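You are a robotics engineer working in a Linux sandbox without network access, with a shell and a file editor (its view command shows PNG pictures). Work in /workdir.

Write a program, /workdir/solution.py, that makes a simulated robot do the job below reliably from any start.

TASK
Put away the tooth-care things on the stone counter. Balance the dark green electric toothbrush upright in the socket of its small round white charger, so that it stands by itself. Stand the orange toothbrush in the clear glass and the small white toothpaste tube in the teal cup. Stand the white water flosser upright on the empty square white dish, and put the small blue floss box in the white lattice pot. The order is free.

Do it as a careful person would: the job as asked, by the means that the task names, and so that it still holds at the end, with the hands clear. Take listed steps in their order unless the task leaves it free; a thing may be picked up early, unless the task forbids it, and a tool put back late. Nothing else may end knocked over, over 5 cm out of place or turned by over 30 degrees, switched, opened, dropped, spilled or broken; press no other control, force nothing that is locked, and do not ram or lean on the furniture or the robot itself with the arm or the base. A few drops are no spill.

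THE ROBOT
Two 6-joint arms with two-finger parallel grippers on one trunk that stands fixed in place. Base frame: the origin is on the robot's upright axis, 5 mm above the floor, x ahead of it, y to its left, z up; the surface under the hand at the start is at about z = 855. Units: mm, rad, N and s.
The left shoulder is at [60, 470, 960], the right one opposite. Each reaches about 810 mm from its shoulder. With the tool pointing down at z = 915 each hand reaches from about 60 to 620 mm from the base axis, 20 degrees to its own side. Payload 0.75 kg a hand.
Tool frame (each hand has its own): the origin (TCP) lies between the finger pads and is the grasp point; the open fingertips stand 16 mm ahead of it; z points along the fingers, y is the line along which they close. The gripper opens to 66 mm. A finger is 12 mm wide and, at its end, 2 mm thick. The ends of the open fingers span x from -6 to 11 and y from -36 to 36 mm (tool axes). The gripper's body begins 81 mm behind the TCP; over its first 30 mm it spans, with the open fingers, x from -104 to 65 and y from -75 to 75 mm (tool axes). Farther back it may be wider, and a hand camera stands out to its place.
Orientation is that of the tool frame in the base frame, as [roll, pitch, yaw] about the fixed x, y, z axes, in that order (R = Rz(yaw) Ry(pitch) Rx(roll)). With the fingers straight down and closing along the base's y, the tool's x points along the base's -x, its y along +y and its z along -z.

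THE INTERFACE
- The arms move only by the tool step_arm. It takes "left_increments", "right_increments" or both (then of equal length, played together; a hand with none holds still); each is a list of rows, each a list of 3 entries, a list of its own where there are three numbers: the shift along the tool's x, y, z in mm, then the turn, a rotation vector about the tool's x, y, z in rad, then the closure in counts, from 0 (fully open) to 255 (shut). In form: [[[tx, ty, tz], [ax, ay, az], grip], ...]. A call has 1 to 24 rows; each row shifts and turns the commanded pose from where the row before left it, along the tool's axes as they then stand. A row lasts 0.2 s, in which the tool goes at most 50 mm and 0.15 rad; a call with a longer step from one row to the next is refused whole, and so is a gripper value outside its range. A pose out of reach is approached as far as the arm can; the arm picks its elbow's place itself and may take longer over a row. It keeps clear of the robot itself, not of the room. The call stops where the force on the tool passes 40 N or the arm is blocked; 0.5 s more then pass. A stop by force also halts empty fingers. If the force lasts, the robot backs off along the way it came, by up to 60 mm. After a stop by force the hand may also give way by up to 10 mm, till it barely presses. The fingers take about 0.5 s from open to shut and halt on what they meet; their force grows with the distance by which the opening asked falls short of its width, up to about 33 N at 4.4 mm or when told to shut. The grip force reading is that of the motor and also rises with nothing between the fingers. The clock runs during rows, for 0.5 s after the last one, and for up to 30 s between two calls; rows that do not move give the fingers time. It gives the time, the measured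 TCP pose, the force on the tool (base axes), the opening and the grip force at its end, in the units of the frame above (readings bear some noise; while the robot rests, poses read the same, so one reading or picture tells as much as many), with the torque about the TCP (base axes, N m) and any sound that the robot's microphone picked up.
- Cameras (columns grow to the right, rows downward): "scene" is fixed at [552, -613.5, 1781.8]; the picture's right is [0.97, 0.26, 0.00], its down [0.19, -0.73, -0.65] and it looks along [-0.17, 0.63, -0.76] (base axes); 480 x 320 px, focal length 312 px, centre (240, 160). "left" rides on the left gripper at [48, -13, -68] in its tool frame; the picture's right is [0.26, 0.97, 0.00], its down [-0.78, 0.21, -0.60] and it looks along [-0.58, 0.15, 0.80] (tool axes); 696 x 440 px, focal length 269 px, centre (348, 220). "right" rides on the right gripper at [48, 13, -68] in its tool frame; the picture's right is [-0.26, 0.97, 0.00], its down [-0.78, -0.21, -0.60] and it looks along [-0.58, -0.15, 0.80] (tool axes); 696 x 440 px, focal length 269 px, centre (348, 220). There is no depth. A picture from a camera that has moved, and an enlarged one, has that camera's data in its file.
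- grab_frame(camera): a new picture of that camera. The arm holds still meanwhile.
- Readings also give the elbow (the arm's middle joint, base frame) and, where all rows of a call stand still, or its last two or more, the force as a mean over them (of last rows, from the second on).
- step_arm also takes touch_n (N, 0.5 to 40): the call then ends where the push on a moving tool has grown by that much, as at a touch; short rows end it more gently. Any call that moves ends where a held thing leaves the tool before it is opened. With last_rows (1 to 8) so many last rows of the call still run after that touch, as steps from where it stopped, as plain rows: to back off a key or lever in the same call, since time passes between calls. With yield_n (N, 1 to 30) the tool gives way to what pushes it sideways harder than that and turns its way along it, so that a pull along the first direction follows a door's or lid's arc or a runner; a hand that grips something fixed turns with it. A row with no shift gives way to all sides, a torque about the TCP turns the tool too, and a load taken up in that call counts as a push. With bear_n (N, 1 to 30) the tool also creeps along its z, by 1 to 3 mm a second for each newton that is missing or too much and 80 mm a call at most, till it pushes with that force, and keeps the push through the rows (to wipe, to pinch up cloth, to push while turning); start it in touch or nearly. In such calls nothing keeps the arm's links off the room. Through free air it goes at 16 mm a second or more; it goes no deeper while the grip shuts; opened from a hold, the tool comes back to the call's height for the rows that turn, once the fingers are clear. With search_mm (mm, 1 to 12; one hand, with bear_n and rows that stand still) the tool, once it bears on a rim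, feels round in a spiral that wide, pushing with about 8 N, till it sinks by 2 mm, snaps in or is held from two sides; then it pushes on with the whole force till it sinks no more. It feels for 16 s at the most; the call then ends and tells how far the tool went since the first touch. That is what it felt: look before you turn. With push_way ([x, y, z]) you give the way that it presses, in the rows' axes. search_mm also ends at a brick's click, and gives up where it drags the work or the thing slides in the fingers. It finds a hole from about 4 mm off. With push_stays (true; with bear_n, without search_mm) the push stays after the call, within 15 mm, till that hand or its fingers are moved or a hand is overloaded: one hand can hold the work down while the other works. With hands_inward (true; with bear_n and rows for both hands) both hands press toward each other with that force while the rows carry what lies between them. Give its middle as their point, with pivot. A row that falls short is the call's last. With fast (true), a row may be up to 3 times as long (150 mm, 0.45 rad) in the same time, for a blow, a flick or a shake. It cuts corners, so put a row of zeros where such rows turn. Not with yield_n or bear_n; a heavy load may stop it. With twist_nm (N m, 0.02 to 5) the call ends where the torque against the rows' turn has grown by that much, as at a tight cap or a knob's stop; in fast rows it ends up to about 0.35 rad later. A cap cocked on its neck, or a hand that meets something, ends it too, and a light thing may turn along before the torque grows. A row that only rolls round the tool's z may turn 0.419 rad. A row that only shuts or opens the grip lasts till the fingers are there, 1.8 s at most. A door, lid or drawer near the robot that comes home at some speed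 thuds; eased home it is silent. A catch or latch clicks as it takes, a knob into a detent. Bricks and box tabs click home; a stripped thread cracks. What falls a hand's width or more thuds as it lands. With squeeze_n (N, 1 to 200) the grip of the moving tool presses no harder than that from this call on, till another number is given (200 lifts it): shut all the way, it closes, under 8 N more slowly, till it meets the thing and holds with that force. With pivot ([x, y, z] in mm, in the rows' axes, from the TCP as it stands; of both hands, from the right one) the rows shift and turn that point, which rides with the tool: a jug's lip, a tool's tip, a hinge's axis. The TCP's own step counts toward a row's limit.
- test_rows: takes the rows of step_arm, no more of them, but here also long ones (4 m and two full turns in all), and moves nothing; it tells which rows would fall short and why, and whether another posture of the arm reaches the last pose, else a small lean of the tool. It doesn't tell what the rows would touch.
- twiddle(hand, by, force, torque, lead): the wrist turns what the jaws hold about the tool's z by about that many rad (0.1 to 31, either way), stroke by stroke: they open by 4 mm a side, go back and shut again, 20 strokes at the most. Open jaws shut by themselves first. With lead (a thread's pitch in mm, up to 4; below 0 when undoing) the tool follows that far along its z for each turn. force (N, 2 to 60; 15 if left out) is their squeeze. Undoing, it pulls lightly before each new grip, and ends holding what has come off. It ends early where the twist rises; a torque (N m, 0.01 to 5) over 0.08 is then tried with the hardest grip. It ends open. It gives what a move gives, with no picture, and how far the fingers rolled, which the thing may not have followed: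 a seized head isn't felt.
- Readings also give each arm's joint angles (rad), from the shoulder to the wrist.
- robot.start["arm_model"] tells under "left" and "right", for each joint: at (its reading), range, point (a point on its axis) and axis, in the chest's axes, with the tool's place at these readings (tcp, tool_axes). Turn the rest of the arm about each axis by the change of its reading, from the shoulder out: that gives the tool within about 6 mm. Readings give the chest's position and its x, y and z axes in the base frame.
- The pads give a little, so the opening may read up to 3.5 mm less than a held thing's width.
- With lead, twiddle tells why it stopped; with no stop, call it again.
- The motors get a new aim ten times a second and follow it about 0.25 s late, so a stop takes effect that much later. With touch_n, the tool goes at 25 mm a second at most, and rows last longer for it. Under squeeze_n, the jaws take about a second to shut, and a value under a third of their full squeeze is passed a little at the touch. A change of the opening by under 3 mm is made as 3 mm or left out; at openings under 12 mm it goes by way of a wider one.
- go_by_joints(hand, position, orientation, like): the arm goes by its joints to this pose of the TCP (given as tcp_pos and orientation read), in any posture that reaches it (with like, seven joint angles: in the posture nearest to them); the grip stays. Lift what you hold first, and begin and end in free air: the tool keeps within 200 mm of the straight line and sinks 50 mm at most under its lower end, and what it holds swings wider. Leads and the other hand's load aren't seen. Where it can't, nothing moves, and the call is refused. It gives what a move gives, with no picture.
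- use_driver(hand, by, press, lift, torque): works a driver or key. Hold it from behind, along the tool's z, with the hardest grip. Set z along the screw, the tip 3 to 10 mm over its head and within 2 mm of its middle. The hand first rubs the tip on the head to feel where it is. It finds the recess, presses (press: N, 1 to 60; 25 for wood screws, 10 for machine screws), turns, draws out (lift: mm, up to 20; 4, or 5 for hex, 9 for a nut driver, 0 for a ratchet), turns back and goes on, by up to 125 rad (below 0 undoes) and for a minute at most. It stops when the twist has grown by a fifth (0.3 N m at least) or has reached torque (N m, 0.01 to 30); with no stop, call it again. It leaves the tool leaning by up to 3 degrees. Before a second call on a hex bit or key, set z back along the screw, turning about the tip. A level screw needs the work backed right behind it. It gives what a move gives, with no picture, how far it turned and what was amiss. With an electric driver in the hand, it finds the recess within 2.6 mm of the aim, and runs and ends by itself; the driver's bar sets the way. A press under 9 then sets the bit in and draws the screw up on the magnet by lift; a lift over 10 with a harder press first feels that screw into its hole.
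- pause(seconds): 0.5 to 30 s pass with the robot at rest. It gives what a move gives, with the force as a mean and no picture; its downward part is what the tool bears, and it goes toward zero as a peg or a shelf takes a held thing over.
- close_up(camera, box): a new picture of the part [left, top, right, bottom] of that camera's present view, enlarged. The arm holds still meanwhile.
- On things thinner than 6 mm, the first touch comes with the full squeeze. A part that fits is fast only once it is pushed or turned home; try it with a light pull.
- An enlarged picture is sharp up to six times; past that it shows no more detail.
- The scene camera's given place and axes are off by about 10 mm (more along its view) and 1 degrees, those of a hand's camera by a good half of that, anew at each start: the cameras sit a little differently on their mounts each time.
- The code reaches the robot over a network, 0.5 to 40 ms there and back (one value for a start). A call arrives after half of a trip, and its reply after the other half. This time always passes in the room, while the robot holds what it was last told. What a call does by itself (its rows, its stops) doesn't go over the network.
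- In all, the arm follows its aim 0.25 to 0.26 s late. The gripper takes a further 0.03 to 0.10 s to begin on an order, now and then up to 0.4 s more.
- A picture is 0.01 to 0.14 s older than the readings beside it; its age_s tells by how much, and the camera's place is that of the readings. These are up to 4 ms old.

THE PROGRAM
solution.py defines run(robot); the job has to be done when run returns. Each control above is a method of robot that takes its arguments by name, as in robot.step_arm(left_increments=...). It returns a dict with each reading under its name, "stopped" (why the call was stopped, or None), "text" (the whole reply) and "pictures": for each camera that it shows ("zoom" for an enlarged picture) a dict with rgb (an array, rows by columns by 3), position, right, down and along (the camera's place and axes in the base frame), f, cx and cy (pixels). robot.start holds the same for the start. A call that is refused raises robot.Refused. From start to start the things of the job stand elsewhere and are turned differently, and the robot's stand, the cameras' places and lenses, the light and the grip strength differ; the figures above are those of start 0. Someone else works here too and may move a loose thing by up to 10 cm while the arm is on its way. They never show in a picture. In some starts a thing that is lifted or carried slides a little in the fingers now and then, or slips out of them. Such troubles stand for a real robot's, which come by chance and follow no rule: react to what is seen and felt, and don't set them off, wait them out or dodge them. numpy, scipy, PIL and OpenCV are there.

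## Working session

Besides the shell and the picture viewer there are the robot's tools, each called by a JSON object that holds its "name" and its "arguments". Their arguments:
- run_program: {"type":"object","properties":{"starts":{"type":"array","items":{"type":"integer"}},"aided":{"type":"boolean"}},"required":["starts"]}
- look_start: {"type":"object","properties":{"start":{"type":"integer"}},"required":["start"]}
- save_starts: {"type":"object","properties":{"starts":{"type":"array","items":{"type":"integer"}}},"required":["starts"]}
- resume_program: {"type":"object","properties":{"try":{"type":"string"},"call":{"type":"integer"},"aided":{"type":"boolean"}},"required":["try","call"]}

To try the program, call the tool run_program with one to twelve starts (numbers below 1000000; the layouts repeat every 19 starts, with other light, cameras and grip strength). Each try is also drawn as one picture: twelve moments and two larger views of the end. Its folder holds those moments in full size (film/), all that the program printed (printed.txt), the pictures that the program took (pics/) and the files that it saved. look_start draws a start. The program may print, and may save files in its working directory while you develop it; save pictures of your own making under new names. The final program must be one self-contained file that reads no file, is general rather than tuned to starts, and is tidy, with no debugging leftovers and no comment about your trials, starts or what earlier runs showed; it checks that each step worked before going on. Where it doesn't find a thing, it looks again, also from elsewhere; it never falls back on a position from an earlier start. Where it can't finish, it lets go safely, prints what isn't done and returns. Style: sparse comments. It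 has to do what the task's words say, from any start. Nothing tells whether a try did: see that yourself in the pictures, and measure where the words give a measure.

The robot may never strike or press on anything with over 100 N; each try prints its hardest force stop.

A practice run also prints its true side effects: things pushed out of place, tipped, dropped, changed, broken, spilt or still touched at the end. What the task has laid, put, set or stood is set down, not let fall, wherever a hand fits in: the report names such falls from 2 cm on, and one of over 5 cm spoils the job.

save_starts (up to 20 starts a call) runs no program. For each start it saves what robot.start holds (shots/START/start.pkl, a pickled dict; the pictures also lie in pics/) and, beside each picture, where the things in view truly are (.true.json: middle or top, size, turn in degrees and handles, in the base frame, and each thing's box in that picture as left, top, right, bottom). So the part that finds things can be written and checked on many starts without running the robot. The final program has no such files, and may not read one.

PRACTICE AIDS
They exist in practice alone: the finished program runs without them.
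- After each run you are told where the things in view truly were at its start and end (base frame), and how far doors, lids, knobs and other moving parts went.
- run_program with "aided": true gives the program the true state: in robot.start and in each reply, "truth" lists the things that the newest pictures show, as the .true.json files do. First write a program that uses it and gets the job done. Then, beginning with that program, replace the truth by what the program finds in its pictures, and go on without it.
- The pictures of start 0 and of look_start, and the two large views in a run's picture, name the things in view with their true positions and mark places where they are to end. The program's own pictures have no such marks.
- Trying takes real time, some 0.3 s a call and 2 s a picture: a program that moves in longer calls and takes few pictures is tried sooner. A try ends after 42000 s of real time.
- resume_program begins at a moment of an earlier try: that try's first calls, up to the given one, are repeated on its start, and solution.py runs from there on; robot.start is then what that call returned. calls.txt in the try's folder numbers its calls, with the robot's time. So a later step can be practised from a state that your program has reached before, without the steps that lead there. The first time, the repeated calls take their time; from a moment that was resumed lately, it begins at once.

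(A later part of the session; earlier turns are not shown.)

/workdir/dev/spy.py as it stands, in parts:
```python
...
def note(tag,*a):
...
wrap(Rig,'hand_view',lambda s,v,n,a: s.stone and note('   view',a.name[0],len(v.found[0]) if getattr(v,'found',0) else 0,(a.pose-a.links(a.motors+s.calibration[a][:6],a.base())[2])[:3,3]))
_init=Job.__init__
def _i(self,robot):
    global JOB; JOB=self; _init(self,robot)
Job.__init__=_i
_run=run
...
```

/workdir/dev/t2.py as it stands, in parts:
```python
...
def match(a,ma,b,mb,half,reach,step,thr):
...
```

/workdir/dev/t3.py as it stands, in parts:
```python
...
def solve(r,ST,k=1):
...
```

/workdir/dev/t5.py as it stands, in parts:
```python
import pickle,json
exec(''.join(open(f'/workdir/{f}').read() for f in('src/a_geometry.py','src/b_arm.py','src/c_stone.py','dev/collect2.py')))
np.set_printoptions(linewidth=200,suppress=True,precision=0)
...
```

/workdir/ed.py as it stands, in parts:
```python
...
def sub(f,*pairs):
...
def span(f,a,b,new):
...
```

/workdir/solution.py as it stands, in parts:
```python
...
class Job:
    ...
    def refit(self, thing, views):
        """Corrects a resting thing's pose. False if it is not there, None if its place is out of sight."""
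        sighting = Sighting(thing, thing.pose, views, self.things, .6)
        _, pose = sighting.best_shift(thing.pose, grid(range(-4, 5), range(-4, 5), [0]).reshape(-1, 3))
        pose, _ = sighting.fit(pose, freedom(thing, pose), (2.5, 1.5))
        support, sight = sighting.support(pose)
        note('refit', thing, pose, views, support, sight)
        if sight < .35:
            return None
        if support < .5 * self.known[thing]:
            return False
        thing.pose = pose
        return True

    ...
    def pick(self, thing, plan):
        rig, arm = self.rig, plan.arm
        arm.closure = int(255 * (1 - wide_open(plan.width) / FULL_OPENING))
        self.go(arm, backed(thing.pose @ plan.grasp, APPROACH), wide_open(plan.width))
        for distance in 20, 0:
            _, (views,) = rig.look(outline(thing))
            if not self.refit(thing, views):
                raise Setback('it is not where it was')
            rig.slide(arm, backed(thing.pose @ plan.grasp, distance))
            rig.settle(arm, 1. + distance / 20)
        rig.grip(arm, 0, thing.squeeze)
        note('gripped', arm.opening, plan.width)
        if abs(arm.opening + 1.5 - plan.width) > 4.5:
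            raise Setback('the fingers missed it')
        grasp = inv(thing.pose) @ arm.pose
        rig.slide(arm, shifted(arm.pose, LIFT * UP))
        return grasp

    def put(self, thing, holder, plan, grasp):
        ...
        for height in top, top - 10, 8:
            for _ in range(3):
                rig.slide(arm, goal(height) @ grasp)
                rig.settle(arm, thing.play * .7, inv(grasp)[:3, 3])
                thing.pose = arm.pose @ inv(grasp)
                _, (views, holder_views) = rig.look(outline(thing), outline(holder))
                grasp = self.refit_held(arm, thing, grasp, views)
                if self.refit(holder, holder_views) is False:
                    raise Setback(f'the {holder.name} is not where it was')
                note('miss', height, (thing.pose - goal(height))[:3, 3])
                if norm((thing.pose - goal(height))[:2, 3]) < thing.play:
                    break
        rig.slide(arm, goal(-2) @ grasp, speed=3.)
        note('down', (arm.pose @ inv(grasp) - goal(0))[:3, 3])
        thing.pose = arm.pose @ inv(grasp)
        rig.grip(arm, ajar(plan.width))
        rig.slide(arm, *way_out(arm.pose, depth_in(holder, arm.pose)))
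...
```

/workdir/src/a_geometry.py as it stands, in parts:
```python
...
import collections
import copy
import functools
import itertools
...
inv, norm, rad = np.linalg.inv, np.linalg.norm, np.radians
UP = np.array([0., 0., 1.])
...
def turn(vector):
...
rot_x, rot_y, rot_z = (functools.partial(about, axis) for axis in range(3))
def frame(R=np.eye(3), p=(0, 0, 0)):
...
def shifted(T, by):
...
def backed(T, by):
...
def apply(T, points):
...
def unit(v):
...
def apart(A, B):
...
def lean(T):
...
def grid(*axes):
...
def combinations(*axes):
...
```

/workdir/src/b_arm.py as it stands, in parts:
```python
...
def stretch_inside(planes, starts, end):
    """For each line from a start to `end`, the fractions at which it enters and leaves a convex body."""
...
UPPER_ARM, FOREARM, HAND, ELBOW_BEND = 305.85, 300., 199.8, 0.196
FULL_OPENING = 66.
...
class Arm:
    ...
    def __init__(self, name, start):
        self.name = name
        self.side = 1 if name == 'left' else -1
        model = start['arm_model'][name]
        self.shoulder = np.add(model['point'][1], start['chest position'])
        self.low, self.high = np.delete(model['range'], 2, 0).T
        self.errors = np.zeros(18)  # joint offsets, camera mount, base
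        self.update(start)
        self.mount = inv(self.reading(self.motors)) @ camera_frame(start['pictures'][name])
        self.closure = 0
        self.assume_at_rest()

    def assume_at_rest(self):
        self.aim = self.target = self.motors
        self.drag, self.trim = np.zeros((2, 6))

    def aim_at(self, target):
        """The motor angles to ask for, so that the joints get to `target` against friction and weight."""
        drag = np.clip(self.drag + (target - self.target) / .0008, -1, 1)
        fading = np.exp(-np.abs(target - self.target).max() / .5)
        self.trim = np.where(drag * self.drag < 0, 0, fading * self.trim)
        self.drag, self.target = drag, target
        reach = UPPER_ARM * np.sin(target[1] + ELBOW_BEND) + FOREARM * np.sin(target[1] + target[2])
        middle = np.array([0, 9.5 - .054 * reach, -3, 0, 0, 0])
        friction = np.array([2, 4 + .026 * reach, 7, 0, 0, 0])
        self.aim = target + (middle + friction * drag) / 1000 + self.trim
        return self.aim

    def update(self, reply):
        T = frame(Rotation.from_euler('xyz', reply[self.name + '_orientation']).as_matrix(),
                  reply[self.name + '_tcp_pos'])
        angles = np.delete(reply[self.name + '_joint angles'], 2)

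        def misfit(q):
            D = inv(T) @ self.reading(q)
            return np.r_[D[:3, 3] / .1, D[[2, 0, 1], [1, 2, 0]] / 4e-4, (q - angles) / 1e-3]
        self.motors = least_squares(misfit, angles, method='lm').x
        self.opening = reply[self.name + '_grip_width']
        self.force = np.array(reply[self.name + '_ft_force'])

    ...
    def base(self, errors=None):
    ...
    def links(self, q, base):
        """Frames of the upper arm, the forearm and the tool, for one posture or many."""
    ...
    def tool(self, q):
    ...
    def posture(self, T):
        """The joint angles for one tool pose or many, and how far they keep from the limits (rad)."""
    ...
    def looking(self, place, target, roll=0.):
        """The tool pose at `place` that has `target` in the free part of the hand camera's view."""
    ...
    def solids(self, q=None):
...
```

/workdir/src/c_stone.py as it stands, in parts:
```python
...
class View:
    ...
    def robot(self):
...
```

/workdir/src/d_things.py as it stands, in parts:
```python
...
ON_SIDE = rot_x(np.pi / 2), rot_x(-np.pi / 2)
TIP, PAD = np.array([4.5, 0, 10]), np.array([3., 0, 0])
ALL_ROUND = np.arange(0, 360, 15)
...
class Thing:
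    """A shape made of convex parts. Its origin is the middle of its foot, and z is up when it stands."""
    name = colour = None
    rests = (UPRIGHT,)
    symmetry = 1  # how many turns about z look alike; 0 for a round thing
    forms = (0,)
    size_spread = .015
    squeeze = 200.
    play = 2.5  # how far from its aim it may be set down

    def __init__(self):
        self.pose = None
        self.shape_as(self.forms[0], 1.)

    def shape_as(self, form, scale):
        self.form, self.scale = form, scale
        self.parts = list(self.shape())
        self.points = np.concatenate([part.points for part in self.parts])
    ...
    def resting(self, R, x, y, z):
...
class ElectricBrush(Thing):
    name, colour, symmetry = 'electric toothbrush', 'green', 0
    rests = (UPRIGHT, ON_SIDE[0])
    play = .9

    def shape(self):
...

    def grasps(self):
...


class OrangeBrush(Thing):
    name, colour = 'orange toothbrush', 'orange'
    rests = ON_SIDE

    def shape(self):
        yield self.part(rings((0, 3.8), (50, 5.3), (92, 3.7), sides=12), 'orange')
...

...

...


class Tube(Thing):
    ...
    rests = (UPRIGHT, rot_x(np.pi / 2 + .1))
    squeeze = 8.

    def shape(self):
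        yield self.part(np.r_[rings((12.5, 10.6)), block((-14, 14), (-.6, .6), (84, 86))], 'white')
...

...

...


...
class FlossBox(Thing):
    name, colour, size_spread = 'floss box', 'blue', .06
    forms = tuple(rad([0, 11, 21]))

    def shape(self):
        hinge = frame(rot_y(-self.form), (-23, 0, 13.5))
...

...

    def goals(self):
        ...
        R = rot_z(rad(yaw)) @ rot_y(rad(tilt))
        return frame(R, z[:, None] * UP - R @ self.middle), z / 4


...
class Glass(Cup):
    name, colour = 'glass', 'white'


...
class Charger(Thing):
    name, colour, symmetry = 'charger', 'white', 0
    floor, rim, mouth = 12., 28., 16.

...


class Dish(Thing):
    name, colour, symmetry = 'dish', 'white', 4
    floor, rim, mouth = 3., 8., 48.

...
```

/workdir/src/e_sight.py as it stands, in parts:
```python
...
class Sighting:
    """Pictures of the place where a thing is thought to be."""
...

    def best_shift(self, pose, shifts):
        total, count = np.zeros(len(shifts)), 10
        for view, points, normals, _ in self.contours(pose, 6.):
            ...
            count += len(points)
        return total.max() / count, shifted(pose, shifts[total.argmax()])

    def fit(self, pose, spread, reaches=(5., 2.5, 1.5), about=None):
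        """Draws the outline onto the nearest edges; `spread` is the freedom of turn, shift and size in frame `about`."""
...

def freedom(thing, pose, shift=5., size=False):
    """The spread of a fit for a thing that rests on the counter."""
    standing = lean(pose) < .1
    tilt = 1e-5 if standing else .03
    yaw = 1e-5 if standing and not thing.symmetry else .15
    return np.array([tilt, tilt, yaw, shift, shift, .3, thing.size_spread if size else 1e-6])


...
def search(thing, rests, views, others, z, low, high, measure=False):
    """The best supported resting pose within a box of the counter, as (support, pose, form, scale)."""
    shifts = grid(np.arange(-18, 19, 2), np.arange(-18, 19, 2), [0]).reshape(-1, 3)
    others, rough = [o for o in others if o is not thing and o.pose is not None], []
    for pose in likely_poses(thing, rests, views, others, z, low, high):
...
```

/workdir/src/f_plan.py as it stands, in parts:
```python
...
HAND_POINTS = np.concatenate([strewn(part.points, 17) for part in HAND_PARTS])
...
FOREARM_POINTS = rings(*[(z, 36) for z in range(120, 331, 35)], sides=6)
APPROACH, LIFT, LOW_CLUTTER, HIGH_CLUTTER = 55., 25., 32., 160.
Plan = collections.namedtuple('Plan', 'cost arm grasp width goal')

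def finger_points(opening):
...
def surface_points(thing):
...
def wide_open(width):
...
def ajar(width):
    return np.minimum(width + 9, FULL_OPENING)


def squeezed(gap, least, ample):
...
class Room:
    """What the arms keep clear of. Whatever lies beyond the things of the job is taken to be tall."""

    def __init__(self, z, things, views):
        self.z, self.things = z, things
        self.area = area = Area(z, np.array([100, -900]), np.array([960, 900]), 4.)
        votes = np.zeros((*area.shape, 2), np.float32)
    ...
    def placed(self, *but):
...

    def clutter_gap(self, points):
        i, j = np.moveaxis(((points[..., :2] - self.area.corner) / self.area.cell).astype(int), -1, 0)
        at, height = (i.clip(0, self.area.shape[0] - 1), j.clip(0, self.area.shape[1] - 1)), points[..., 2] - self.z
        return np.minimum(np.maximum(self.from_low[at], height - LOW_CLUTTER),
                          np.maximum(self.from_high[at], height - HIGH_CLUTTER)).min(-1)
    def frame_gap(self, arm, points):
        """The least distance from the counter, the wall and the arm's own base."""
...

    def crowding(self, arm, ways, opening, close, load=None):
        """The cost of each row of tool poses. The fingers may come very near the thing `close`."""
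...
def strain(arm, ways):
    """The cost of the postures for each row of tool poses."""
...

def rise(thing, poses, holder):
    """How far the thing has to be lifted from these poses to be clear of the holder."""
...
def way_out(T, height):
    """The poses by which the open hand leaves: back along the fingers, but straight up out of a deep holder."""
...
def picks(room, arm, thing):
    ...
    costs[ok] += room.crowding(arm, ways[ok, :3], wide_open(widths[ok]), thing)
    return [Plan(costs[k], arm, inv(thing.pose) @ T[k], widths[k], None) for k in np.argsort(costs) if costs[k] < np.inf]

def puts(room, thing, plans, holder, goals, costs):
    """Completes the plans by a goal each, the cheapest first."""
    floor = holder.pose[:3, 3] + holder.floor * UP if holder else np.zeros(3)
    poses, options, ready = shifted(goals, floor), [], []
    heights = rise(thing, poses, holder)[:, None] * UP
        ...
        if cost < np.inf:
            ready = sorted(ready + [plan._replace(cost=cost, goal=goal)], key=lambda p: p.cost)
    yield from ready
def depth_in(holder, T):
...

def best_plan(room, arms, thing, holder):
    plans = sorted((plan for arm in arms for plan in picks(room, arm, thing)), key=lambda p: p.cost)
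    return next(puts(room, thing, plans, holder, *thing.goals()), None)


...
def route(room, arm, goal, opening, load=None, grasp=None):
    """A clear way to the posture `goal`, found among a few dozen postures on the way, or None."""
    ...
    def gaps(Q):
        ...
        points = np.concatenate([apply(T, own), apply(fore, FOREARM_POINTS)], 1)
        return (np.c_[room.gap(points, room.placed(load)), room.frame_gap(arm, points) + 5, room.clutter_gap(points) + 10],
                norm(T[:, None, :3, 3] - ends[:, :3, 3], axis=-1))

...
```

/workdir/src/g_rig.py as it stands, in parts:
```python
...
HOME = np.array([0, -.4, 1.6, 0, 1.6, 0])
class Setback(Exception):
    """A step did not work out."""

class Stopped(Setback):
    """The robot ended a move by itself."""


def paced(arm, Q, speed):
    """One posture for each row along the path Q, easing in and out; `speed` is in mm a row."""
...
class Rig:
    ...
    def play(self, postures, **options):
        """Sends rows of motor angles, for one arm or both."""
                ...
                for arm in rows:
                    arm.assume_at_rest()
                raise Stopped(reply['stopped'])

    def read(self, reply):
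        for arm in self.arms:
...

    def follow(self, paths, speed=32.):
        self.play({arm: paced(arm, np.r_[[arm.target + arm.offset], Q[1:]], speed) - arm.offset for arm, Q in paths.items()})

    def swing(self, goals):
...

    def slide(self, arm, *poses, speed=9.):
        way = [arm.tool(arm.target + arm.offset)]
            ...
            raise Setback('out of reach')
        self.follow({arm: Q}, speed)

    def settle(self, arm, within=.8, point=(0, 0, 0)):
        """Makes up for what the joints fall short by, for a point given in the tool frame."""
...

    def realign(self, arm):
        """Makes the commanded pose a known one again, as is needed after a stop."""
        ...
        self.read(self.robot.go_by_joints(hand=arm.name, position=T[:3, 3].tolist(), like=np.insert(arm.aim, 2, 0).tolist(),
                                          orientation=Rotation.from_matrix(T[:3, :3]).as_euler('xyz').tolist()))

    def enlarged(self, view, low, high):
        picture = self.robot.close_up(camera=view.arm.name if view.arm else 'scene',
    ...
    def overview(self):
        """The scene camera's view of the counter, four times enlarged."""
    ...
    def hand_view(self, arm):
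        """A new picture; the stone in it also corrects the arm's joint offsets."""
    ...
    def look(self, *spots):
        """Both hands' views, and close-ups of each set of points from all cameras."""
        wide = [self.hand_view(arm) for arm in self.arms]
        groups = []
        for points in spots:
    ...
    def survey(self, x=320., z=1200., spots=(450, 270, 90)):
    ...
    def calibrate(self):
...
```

```bash
cd /workdir && python3 - <<'E'
from ed import *
span('b_arm.py','    def assume_at_rest(self):','    def update(self, reply):','''    def assume_at_rest(self):
        self.aim = self.target = self.motors
        self.drag = np.zeros(6)  # the way that each joint last went, from -1 to 1
        self.trim = np.zeros((2, 6))  # what it was found to lack, going back and going forward

    def aim_at(self, target):
        """The motor angles to ask for, so that the joints get to `target` against friction and weight."""
        self.drag = np.clip(self.drag + (target - self.target) / .001, -1, 1)
        self.trim = self.trim * np.exp(-np.abs(target - self.target).max() / .7)
        self.target = target
        reach = UPPER_ARM * np.sin(target[1] + ELBOW_BEND) + FOREARM * np.sin(target[1] + target[2])
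        weight = np.array([0, 9.5 - .054 * reach, -3, 0, -4, 0])
        friction = np.array([2, 4 + .03 * reach, 7, 2, 3, 2])
        self.aim = target + (weight + friction * self.drag) / 1000 + (self.trim * [1 - self.drag, 1 + self.drag]).sum(0) / 2
        return self.aim

''')
sub('b_arm.py','''        self.closure = 0
''','''        self.closure = 0
        self.aligned = True
''')
span('g_rig.py','    def settle(self','    def realign(self','''    def settle(self, arm, within=1.5, point=(0, 0, 0), rounds=4):
        """Makes up for what the joints fall short by, for a point given in the tool frame."""
        for _ in range(rounds):
            at = apply(arm.pose, point)
            miss = apply(arm.tool(arm.target + arm.offset), point) - at
            if norm(miss) < within:
                break
            J = (apply(arm.tool(arm.q + 1e-4 * np.eye(6)[:3]), [point])[:, 0] - at).T / 1e-4
            steps = np.linalg.solve(J.T @ J + 3000 * np.eye(3), J.T @ miss).clip(-.012, .012)
            for j in np.flatnonzero(np.abs(steps) * norm(J, axis=0) > .35 * norm(miss)):
                arm.trim[int(arm.drag[j] > 0), j] += .8 * steps[j]
                arm.drag[j] = np.sign(steps[j])
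            self.play({arm: [arm.target]})

    def grip(self, arm, opening, squeeze=200.):
        arm.closure = closure(opening)
        self.play({arm: [arm.target] * 2}, squeeze_n=squeeze)

''')
sub('g_rig.py','''def paced(arm''','''def closure(opening):
    return int(round(255 * (1 - opening / FULL_OPENING)))


def paced(arm''','''                    arm.assume_at_rest()
                raise Stopped(reply['stopped'])
''','''                    arm.assume_at_rest()
                    arm.aligned = False
                raise Setback(reply['stopped'])
''','''class Stopped(Setback):
    """The robot ended a move by itself."""


''','','''.as_euler('xyz').tolist()))
''','''.as_euler('xyz').tolist()))
        arm.aligned = True
''','''        wide = [self.hand_view(arm) for arm in self.arms]
''','''        wide = [self.hand_view(arm) for arm in self.arms]
''')
sub('d_things.py','''    play = 2.5  # how far from its aim it may be set down
''','''    leans = (0,)  # how it may come to rest in its holder
''','''    play = .9
''','','''    rests = ON_SIDE
''','''    rests = ON_SIDE
    leans = (.5, .36)
''','''    squeeze = 8.
''','''    squeeze = 8.
    leans = (0, .4)
''','''    forms = tuple(rad([0, 11, 21]))
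''','''    forms = tuple(rad([0, 11, 21]))
    leans = (0, .7, 1.5)
''','floor, rim, mouth = 3., 8., 48.','floor, rim, mouth = 4., 8., 48.','floor, rim, mouth = 12., 28., 16.','floor, rim, mouth = 12., 27.5, 16.')
sub('e_sight.py','''    tilt = 1e-5 if standing else .03
''','''    tilt, rise = (1e-5, .3) if standing else (.06, 2.)
''','shift, shift, .3, thing','shift, shift, rise, thing',
'''    def best_shift(self, pose, shifts):
        total''','''    def best_shift(self, pose, shifts, reluctance=0.):
        total''','''        return total.max() / count, shifted(pose, shifts[total.argmax()])''','''        scores = total / count - reluctance * norm(shifts, axis=1)
        return scores.max(), shifted(pose, shifts[scores.argmax()])''',
'''    shifts = grid(np.arange(-18, 19, 2), np.arange(-18, 19, 2), [0]).reshape(-1, 3)
''','''    shifts = level_shifts(18, 2)
''','''def freedom(thing''','''def level_shifts(reach, step):
    return combinations(*[np.arange(-reach, reach + 1, step)] * 2, [0]).T


def freedom(thing''')
sub('f_plan.py','''    def __init__(self, z, things, views):
        self.z, self.things = z, things
''','''    def __init__(self, z, things, arms, views):
        self.z, self.things, self.arms = z, things, arms
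''','''    def clutter_gap(self, points):
        i, j = np.moveaxis(((points[..., :2] - self.area.corner) / self.area.cell).astype(int), -1, 0)
        at, height = (i.clip(0, self.area.shape[0] - 1), j.clip(0, self.area.shape[1] - 1)), points[..., 2] - self.z
''','''    def cells(self, points):
        ij = ((points[..., :2] - self.area.corner) / self.area.cell).astype(int).clip(0, np.subtract(self.area.shape, 1))
        return ij[..., 0], ij[..., 1]

    def clutter_gap(self, points):
        at, height = self.cells(points), points[..., 2] - self.z
''','''    floor = holder.pose[:3, 3] + holder.floor * UP if holder else np.zeros(3)
    poses, options, ready = shifted(goals, floor), [], []''','''    poses, options, ready = seated(goals, holder), [], []''',
'''def rise(thing''','''def seated(goal, holder, height=0.):
    """A goal as a pose in the room; without a holder it is one already."""
    return shifted(goal, height * UP + (holder.pose[:3, 3] + holder.floor * UP if holder else 0))


def rise(thing''','''def best_plan(room, arms, thing, holder):
    plans = sorted((plan for arm in arms for plan in picks(room, arm, thing)), key=lambda p: p.cost)
    return next(puts(room, thing, plans, holder, *thing.goals()), None)
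''','''def free_poses(room, thing, rests):
    """Resting poses on a few roomy spots of the counter, and their costs."""
    space = np.min([room.bare * 2, room.among * 3 + 200, np.full(room.area.shape, 150)]
                   + [norm(room.area.cells - other.place[:2], axis=-1) for other in room.placed(thing)], 0)
    space -= norm(room.area.cells - thing.place[:2], axis=-1) / 12
    poses = []
    for _ in range(4):
        spot = room.area.cells[np.unravel_index(space.argmax(), space.shape)]
        space[norm(room.area.cells - spot, axis=-1) < 70] = -np.inf
        poses += [thing.resting(rot_z(rad(yaw)) @ rest, *spot, room.z) for rest in rests for yaw in ALL_ROUND[::2]]
    poses = np.array(poses)
    points = apply(poses, surface_points(thing))
    gap = np.minimum(room.gap(points, room.placed(thing)), room.bare[room.cells(points)].min(1))
    return poses, squeezed(gap, 12, 30) + norm(apply(poses, [thing.middle])[:, 0] - thing.place, axis=1) / 300


def direct_plan(room, thing, holder):
    return next(puts(room, thing, [p for arm in room.arms for p in picks(room, arm, thing)], holder, *thing.goals()), None)


def detour(room, thing, holder):
    """A move to a free spot from where the thing can be taken better; its cost includes the rest of the way."""
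    start, options = thing.pose, []
    grips = [p for arm in room.arms for p in picks(room, arm, thing)]
    for rest in thing.rests:
        firsts = itertools.islice(puts(room, thing, grips, None, *free_poses(room, thing, [rest])), 400)
        distinct = {plan.goal.tobytes(): plan for plan in reversed(list(firsts))}
        for first in sorted(distinct.values(), key=lambda plan: plan.cost)[:14]:
            thing.pose = first.goal
            second = direct_plan(room, thing, holder)
            thing.pose = start
            options.append(first._replace(cost=first.cost + 4 + (second.cost if second else 50)))
    return min(options, key=lambda plan: plan.cost, default=None)
''',"'cost arm grasp width goal'","'cost arm grasp width holder goal'","widths[k], None)","widths[k], None, None)","plan._replace(cost=cost, goal=goal)","plan._replace(cost=cost, holder=holder, goal=goal)",
'''        return (np.c_[room.gap(points, room.placed(load)), room.frame_gap(arm, points) + 5, room.clutter_gap(points) + 10],
''','''        return (np.c_[room.gap(points, room.placed(load)), room.frame_gap(arm, points) + 5, room.clutter_gap(points) + 10,
                      room.arm_gap(arm, points)],
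''','''    def crowding(self''','''    def arm_gap(self, arm, points):
        other = self.arms[1 - self.arms.index(arm)]
        hand = apply(other.pose, [[0, 0, -80], [0, 0, -HAND]])
        return norm(points[..., ::5, None, :] - hand, axis=-1).min((-2, -1)) - 115

    def crowding(self''')
E
cat > src/h_job.py <<'E'
# ---------------------------------------------------------------- keeping track of the things

COUNTER = np.array([280, -700]), np.array([780, 720])
VANTAGES = [(320, 1200, (450, 270, 90)), (400, 1230, (490, 320, 150)), (280, 1170, (400, 220, 40))]
LOOSE = np.array([.15, .15, .15, 5, 5, 3, 1e-6])


def outline(thing):
    return apply(thing.pose, thing.points)


def best(scored):
    return max(scored, key=lambda pair: pair[0])


class Tracker:
    def __init__(self, rig, things, views):
        self.rig, self.things, self.z = rig, things, rig.stone.z
        self.match = {}  # how well each thing's shape matched when it was first found
        self.stowed = set()
        for vantage in VANTAGES[1:] + [None]:
            for thing in things:
                if thing.pose is None:
                    self.discover(thing, views)
            if vantage and len(self.match) < len(things):
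                views = views + rig.survey(*vantage)

    def discover(self, thing, views):
        for rests in [thing.rests] if thing.rests is ON_SIDE else [thing.rests[:1], thing.rests]:
            support, pose, *shape = search(thing, rests, views, self.things, self.z, *COUNTER, measure=True)
            note('discover', thing.name, support, shape)
            if support > thing.least_support:
                self.match[thing], thing.pose = support, pose
                return thing.shape_as(*shape)

    def find(self, thing, views, near=None):
        box = COUNTER if near is None else (near[:2] - 125, near[:2] + 125)
        support, pose, *_ = search(thing, thing.rests, views, self.things, self.z, *box)
        pose is not None and note('find', thing, pose, views, support, self.match[thing])
        if support < .7 * self.match[thing]:
            return False
        thing.pose = pose
        return True

    def refit(self, thing, views, measure=False):
        """Corrects a resting thing's pose. False if it is not there, None if its place is out of sight."""
        pose = thing.pose.copy()
        if lean(pose) < .1:
            pose[2, 3] = self.z
        sighting = Sighting(thing, pose, views, self.things, .6)
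        _, pose = sighting.best_shift(pose, level_shifts(6, 1), .004)
        pose, grown = sighting.fit(pose, freedom(thing, pose, size=measure), (2.5, 1.5))
        scale = thing.scale
        if measure:
            thing.shape_as(thing.form, scale * grown)
        support, sight = sighting.support(pose)
        (measure or support < .6 * self.match[thing]) and note('refit', thing, pose, views, support, sight, thing.scale)
        there = None if sight < .35 else bool(support > .5 * self.match[thing])
        if there:
            thing.pose = pose
        elif measure:
            thing.shape_as(thing.form, scale)
        return there

    def refit_held(self, arm, thing, views):
        """Follows a thing that may have slid or swung between the pads."""
        sighting = Sighting(thing, thing.pose, views, self.things, .6, 35.)
        pads = arm.pose @ frame(p=(PAD + TIP) / 2)
        slides = level_shifts(20, 2)[:, [0, 2, 1]] @ pads[:3, :3].T
        guesses = []
        for swing in rad([0, -5, 5, -10, 10, -16, 16, -23, 23, -30, 30]):
            score, pose = sighting.best_shift(pads @ frame(rot_y(swing)) @ inv(pads) @ thing.pose, slides, .003)
            guesses.append((score - .2 * abs(swing), pose))
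        pose, _ = sighting.fit(best(guesses)[1], np.array([.04, .15, .05, 3, 1, 3, 1e-6]), (4., 2.5, 1.5), pads)
        support, sight = sighting.support(pose)
        note('held', thing, pose, views, support, sight)
        if sight > .3 and support < .3 * self.match[thing]:
            raise Setback('it is not seen in the fingers')
        if sight > .3:
            thing.pose = pose

    def in_holder(self, thing, holder, views):
        """Whether the thing is seen on the holder's floor."""
        floor = seated(np.eye(4), holder)
        sighting = Sighting(thing, floor, views, self.things, .8, 70., 5)

        def guesses():
            if thing.pose is not None:
                yield thing.pose
            for tilt in thing.leans:
                yaws = ALL_ROUND[::6] if tilt and thing.symmetry else [0]
                poses = [thing.resting(rot_z(rad(toward)) @ rot_y(tilt) @ rot_z(rad(yaw)), *floor[:3, 3])
                         for toward in (ALL_ROUND if thing.symmetry else [0]) for yaw in yaws]
                yield best(sighting.best_shift(pose, level_shifts(27, 3)) for pose in poses)[1]

        for pose in guesses():
            pose, _ = sighting.fit(pose, LOOSE, (7., 4., 2.5, 1.5))
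            support, sight = sighting.support(pose)
            points = apply(inv(floor) @ pose, thing.points)
            foot = points[points[:, 2] < points[:, 2].min() + 4].mean(0)
            note('in', thing, pose, views, support, sight, foot)
            if (support > .6 * self.match[thing] and sight > .25 and norm(foot[:2]) < holder.mouth
                    and points[:, 2].min() < holder.rim / 5 + 2 and lean(pose) < max(thing.leans) + .15):
                thing.pose = pose
                return True
        return False

    def review(self, *but):
        """Looks whether all that stands on the counter is still in its place; returns the things that are not."""
        views, moved = [self.rig.overview()] + self.rig.look()[0], []
        for thing in self.things:
            if thing.pose is not None and thing not in but and thing not in self.stowed:
                before = thing.place
                if self.refit(thing, views) is False:
                    self.find(thing, views, before)
                if norm(thing.place - before) > 5:
                    moved.append(thing)
        note('review', [t.name for t in moved])
        return moved

    def recount(self, holders):
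        """Looks over the whole counter from above, and from elsewhere while anything is missing."""
        views, missing = [self.rig.overview()], sorted(self.match, key=lambda thing: thing in holders)
        for vantage in VANTAGES:
            views += self.rig.survey(*vantage)
            missing = [thing for thing in missing if not self.place_of(thing, holders.get(thing), views)]
            if not missing:
                break
        for thing in missing:
            thing.pose = None
        note('recount', [t.name for t in missing])

    def place_of(self, thing, holder, views):
        if thing.pose is not None and thing not in self.stowed and outline(thing)[:, 2].min() < self.z + 3:
            if self.refit(thing, views):
                return True
        if holder and holder.pose is not None and self.in_holder(thing, holder, views):
            self.stowed.add(thing)
            return True
        self.stowed.discard(thing)
        return self.find(thing, views)


# ---------------------------------------------------------------- one thing's way

class Transfer:
    def __init__(self, rig, tracker, room, thing, plan):
        self.rig, self.tracker, self.room, self.thing, self.plan = rig, tracker, room, thing, plan
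        self.arm, self.grasp = plan.arm, None

    def go(self, arm, T, opening):
        load = self.thing if self.grasp is not None and arm is self.arm else None
        way = route(self.room, arm, arm.posture(T)[0], opening, load, self.grasp)
        if way is None:
            raise Setback('there is no clear way')
        self.rig.follow({arm: way}, 20. if load else 32.)

    def post_watcher(self):
        """Brings the idle hand to where its camera sees both ends of the way."""
        arm, watcher, room = self.arm, self.rig.other(self.arm), self.room
        ends = np.array([self.thing.pose, seated(self.plan.goal, self.plan.holder)])
        spots = ends[:, :3, 3] + 20 * UP
        places = combinations((250, 330, 410), watcher.side * np.arange(40, 520, 60), room.z + np.array([200, 330])).T
        T = np.array([watcher.looking(place, spots.mean(0) + 60 * UP) for place in places])
        busy = arm.posture(ends @ self.plan.grasp)[0]
        _, fore, hand = arm.links(np.r_[busy, [arm.q]], arm.base())
        innermost = (watcher.side * np.concatenate([apply(hand, HAND_POINTS), apply(fore, FOREARM_POINTS)], 1)[..., 1]).max()
        cost = strain(watcher, np.stack([T, T], 1)) + room.crowding(watcher, T[:, None], 0., None)
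        cost += squeezed((watcher.side * apply(T, np.r_[HAND_POINTS, finger_points(0.)])[..., 1]).min(1) - innermost, 70, 160)
        eyes = (T @ watcher.mount)[:, :3, 3]
        standing = [(part, thing.pose) for thing in room.placed(self.thing, self.plan.holder) for part in thing.parts]
        for spot, q, weight in zip(spots, busy, (1, 2)):
            hidden = np.any([np.less(*stretch_inside(part.planes - [0, 0, 0, 15], apply(inv(S), eyes), apply(inv(S), spot)))
                             for part, S in arm.solids(q) + standing if part.distance(apply(inv(S), spot)) > 16], 0)
            cost += weight * (2 * hidden + norm(eyes - spot, axis=1) / 400
                              + (unit(eyes - spot) @ unit(self.rig.scene.T[:3, 3] - spot)) ** 4)
        watcher.closure = closure(3)
        self.go(watcher, T[cost.argmin()] if cost.min() < np.inf else watcher.tool(HOME), 3.)

    def reach(self):
        """Brings the open fingers around the thing. False if something has been moved meanwhile."""
        rig, arm, thing, plan = self.rig, self.arm, self.thing, self.plan
        arm.closure = closure(wide_open(plan.width))
        self.go(arm, backed(thing.pose @ plan.grasp, APPROACH), wide_open(plan.width))
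        if self.tracker.review():
            return False
        for distance in 22, 0:
            before = thing.place
            _, (views,) = rig.look(outline(thing))
            if not self.tracker.refit(thing, views, measure=True):
                raise Setback('it is not where it was')
            if norm(thing.place - before) > 5:
                return False
            rig.slide(arm, backed(thing.pose @ plan.grasp, distance), speed=5 + distance / 5)
            rig.settle(arm)
        return True

    def grab(self):
        rig, arm, thing = self.rig, self.arm, self.thing
        rig.grip(arm, 0, thing.squeeze)
        note('gripped', arm.opening, self.plan.width)
        if abs(arm.opening - self.plan.width) > 4.5:
            rig.grip(arm, wide_open(self.plan.width))
            raise Setback('the fingers missed it')
        self.plan = self.plan._replace(width=arm.opening)
        self.grasp = inv(thing.pose) @ arm.pose
        rig.slide(arm, shifted(arm.pose, LIFT * UP))

    def holding(self):
        return self.grasp is not None and self.arm.opening > max(1., self.plan.width / 4)

    def watch(self):
        """Looks at the thing in the hand and at its holder; returns how far its foot is from the goal."""
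        thing, holder = self.thing, self.plan.holder
        if not self.holding():
            raise Setback('it slipped out')
        thing.pose = self.arm.pose @ inv(self.grasp)
        _, (views, *more) = self.rig.look(*[outline(t) for t in (thing, holder) if t])
        self.tracker.refit_held(self.arm, thing, views)
        self.grasp = inv(thing.pose) @ self.arm.pose
        if holder and self.tracker.refit(holder, more[0]) is False and holder not in self.tracker.review(thing):
            raise Setback(f'the {holder.name} is not where it was')
        note('miss', (thing.pose - self.goal())[:3, 3])
        return (thing.pose - self.goal())[:3, 3]

    def goal(self, height=0.):
        return seated(self.plan.goal, self.plan.holder, height)

    def aim_for(self, holder):
        """Chooses the goal anew for the grasp as it now is; without a holder, on the counter."""
        goals = self.thing.goals() if holder else free_poses(self.room, self.thing, self.thing.rests)
        plan = next(puts(self.room, self.thing, [self.plan._replace(cost=0, grasp=self.grasp)], holder, *goals), None)
        if plan is None:
            raise Setback('it cannot be set down as it is held')
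        self.plan = plan

    def bring(self, pose, speed=9., within=1.5):
        self.rig.slide(self.arm, pose @ self.grasp, speed=speed)
        self.rig.settle(self.arm, within, inv(self.grasp)[:3, 3])

    def hover(self):
        """Carries the thing to above its goal."""
        for _ in range(8):
            place = self.goal()
            miss = self.watch()
            if np.greater(apart(self.grasp, self.plan.grasp), (4, .08)).any() or apart(place, self.goal())[0] > 5:
                self.aim_for(self.plan.holder)
                miss = (self.thing.pose - self.goal())[:3, 3]
            above = self.goal(rise(self.thing, self.goal(), self.plan.holder))
            distance, angle = apart(above, self.thing.pose)
            if norm(miss[:2]) < 2.5 and distance < 8 and angle < .06:
                return
            if distance > 10 or angle > .1:
                self.go(self.arm, above @ self.grasp, self.plan.width)
            else:
                self.bring(above)
        raise Setback('it does not come to rest above its goal')

    def enter_socket(self):
        """Dips the lower edge of the tilted foot into the socket and draws it against the wall."""
        rim = self.plan.holder.rim - self.plan.holder.floor
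        back = unit((self.arm.shoulder - self.thing.place) * [1, 1, 0])

        def leaning(tilt, shift, height):
            T = shifted(self.goal(height), shift * back)
            return frame(turn(np.cross(UP, back) * tilt) @ T[:3, :3], T[:3, 3])
        start = leaning(.15, -3, rim + 9)
        for _ in range(4):
            self.bring(start, 6., 1.2)
            self.watch()
            if norm((self.thing.pose - start)[:2, 3]) < 1.5:
                break
        way = leaning(.15, -3, rim - 2), leaning(.15, 2.5, rim - 4), leaning(.08, 1, rim - 9), leaning(0, 0, 3)
        self.rig.slide(self.arm, *[T @ self.grasp for T in way], speed=2.5)

    def lower(self):
        """True once the thing stands on its goal."""
        if isinstance(self.plan.holder, Charger):
            self.enter_socket()
        else:
            for height in [45, 10] if self.thing.pose[2, 3] > self.goal(70)[2, 3] else [10]:
                self.bring(self.goal(height), 7., 2.)
                self.watch()
        self.rig.slide(self.arm, self.goal(-2) @ self.grasp, speed=3.)
        self.rig.settle(self.arm, 3.5, inv(self.grasp)[:3, 3], rounds=1)
        return self.watch()[2] < 3.5

    def let_go(self):
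        rig, arm, room = self.rig, self.arm, self.room
        openings = np.linspace(wide_open(self.plan.width), ajar(self.plan.width), 5)
        gaps = room.gap(apply(arm.pose, finger_points(openings)), room.placed(self.thing))
        arm.drag, arm.trim, arm.target = 0 * arm.drag, 0 * arm.trim, arm.motors
        self.grasp = None
        rig.grip(arm, openings[np.argmax(gaps.clip(max=5))])
        rig.slide(arm, *way_out(arm.pose, depth_in(self.plan.holder, arm.pose)), speed=6.)

    def set_down(self):
        for _ in range(5):
            self.hover()
            if self.lower():
                return self.let_go()
            self.rig.slide(self.arm, shifted(self.arm.pose, rise(self.thing, self.thing.pose, self.plan.holder) * UP))
        raise Setback('it does not go down to its goal')

    def carry_out(self):
        self.post_watcher()
        if self.reach():
            self.grab()
            self.set_down()
            wide, (views,) = self.rig.look(outline(self.thing))
            if self.plan.holder and self.tracker.in_holder(self.thing, self.plan.holder, views):
                self.tracker.stowed.add(self.thing)
            elif self.plan.holder or not self.tracker.refit(self.thing, views):
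                raise Setback('it is not seen where it was set down')
        self.go(self.arm, self.arm.tool(HOME), self.arm.opening)

    def abandon(self):
        """Sets down what is still held and takes both hands out of the way."""
        rig, arm = self.rig, self.arm
        for each in rig.arms:
            if not each.aligned:
                with contextlib.suppress(Setback, rig.robot.Refused):
                    rig.slide(each, shifted(each.pose, 35 * unit(UP - .5 * each.pose[:3, 2])))
                    rig.realign(each)
        if self.holding():
            with contextlib.suppress(Setback):
                self.thing.pose = arm.pose @ inv(self.grasp)
                self.aim_for(None)
                self.set_down()
        if self.holding():
            with contextlib.suppress(Setback):
                self.thing.pose = arm.pose @ inv(self.grasp)
                rig.slide(arm, shifted(arm.pose, (self.room.z - outline(self.thing)[:, 2].min()) * UP), touch_n=8)
            with contextlib.suppress(Setback):
                self.let_go()
        self.grasp = None
        for each in arm, rig.other(arm):
            try:
                self.go(each, each.tool(HOME), each.opening)
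            except Setback:
                with contextlib.suppress(Setback):
                    rig.slide(each, shifted(each.pose, 120 * unit(UP - .5 * each.pose[:3, 2])))
                rig.swing({each: HOME})
            if not each.aligned:
                rig.realign(each)


# ---------------------------------------------------------------- the job

def next_step(room, tasks):
    """The first thing that can be put away with ease, else the easiest, with its plan."""
    options = []
    for planner, easy in (direct_plan, 5), (detour, 0):
        for thing, holder in tasks:
            plan = planner(room, thing, holder)
            note('plan', thing.name, planner.__name__, plan and (plan.arm.name, round(plan.cost, 1)))
            if plan and plan.cost < easy:
                return thing, plan
            if plan:
                options.append((thing, plan))
    return min(options, key=lambda option: option[1].cost, default=None)


def put_away(rig, things, holders):
    views = rig.calibrate()
    tracker = Tracker(rig, things, views)
    room = Room(rig.stone.z, things, rig.arms, views)
    attempts, counted = collections.Counter(), False
    while True:
        step = next_step(room, [(thing, holder) for thing, holder in holders.items()
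                                if thing not in tracker.stowed and attempts[thing] < 8
                                and thing.pose is not None and holder.pose is not None])
        if step is None and counted:
            return tracker.stowed
        counted = False
        if step:
            attempts[step[0]] += 1
            transfer = Transfer(rig, tracker, room, *step)
            try:
                transfer.carry_out()
                continue
            except Setback as setback:
                print(f'{step[0].name}: {setback}')
                note('SETBACK', step[0].name, setback)
                transfer.abandon()
        else:
            for arm in rig.arms:
                rig.follow({arm: route(room, arm, HOME, arm.opening)})
        tracker.recount(holders)
        counted = True


def run(robot):
    things = cup, electric, orange, box, flosser, pot, dish, tube, charger, glass = [
        kind() for kind in (Cup, ElectricBrush, OrangeBrush, FlossBox, Flosser, Pot, Dish, Tube, Charger, Glass)]
    holders = {electric: charger, tube: cup, box: pot, orange: glass, flosser: dish}
    stowed = put_away(Rig(robot), things, holders)
    for thing, holder in holders.items():
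        if thing not in stowed:
            print(f'Not done: the {thing.name} is not in the {holder.name}.')
E
python3 - <<'E'
from ed import *
sub('a_geometry.py','import copy\n','import contextlib\nimport copy\n')
sub('g_rig.py','def follow(self, paths, speed=32.):','def follow(self, paths, speed=32., **options):',' - arm.offset for arm, Q in paths.items()})',' - arm.offset\n                   for arm, Q in paths.items()}, **options)','def slide(self, arm, *poses, speed=9.):','def slide(self, arm, *poses, speed=9., **options):','self.follow({arm: Q}, speed)','self.follow({arm: Q}, speed, **options)')
sub('d_things.py','''    squeeze = 200.
''','''    least_support = .3
    squeeze = 200.
''','''    name, colour = 'glass', 'white'
''','''    name, colour, least_support = 'glass', 'white', .13
''','R @ self.middle), z / 4','R @ self.middle), (z - 72) / 3')
sub('f_plan.py','np.minimum(width + 9, FULL_OPENING)','np.minimum(width + 5, FULL_OPENING)')
sub('dev/spy.py','''_init=Job.__init__
def _i(self,robot):
    global JOB; JOB=self; _init(self,robot)
Job.__init__=_i''','''_init=Tracker.__init__
def _i(self,*a):
    global JOB; JOB=self; _init(self,*a)
Tracker.__init__=_i''')
E
cat > lg.sh <<'E'
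#!/bin/bash
# lg.sh run start [from-pattern] [n]
grep -v "   play\|   view\|discover" /workdir/runs/$1_start$2/log.txt | awk -v p="${3:-.}" '$0~p{f=1} f' | cut -d' ' -f1,4- | tr -s ' ' | sed 's/electric toothbrush/EL/;s/orange toothbrush/OR/;s/toothpaste tube/TU/;s/water flosser/FL/;s/floss box/BOX/;s/\[ /[/g;s/np.float64//g' | cut -c1-${W:-170} | head -${4:-60}
E
chmod +x lg.sh; ./build.sh dev/spy.py
```

```text
1903 solution.py
```

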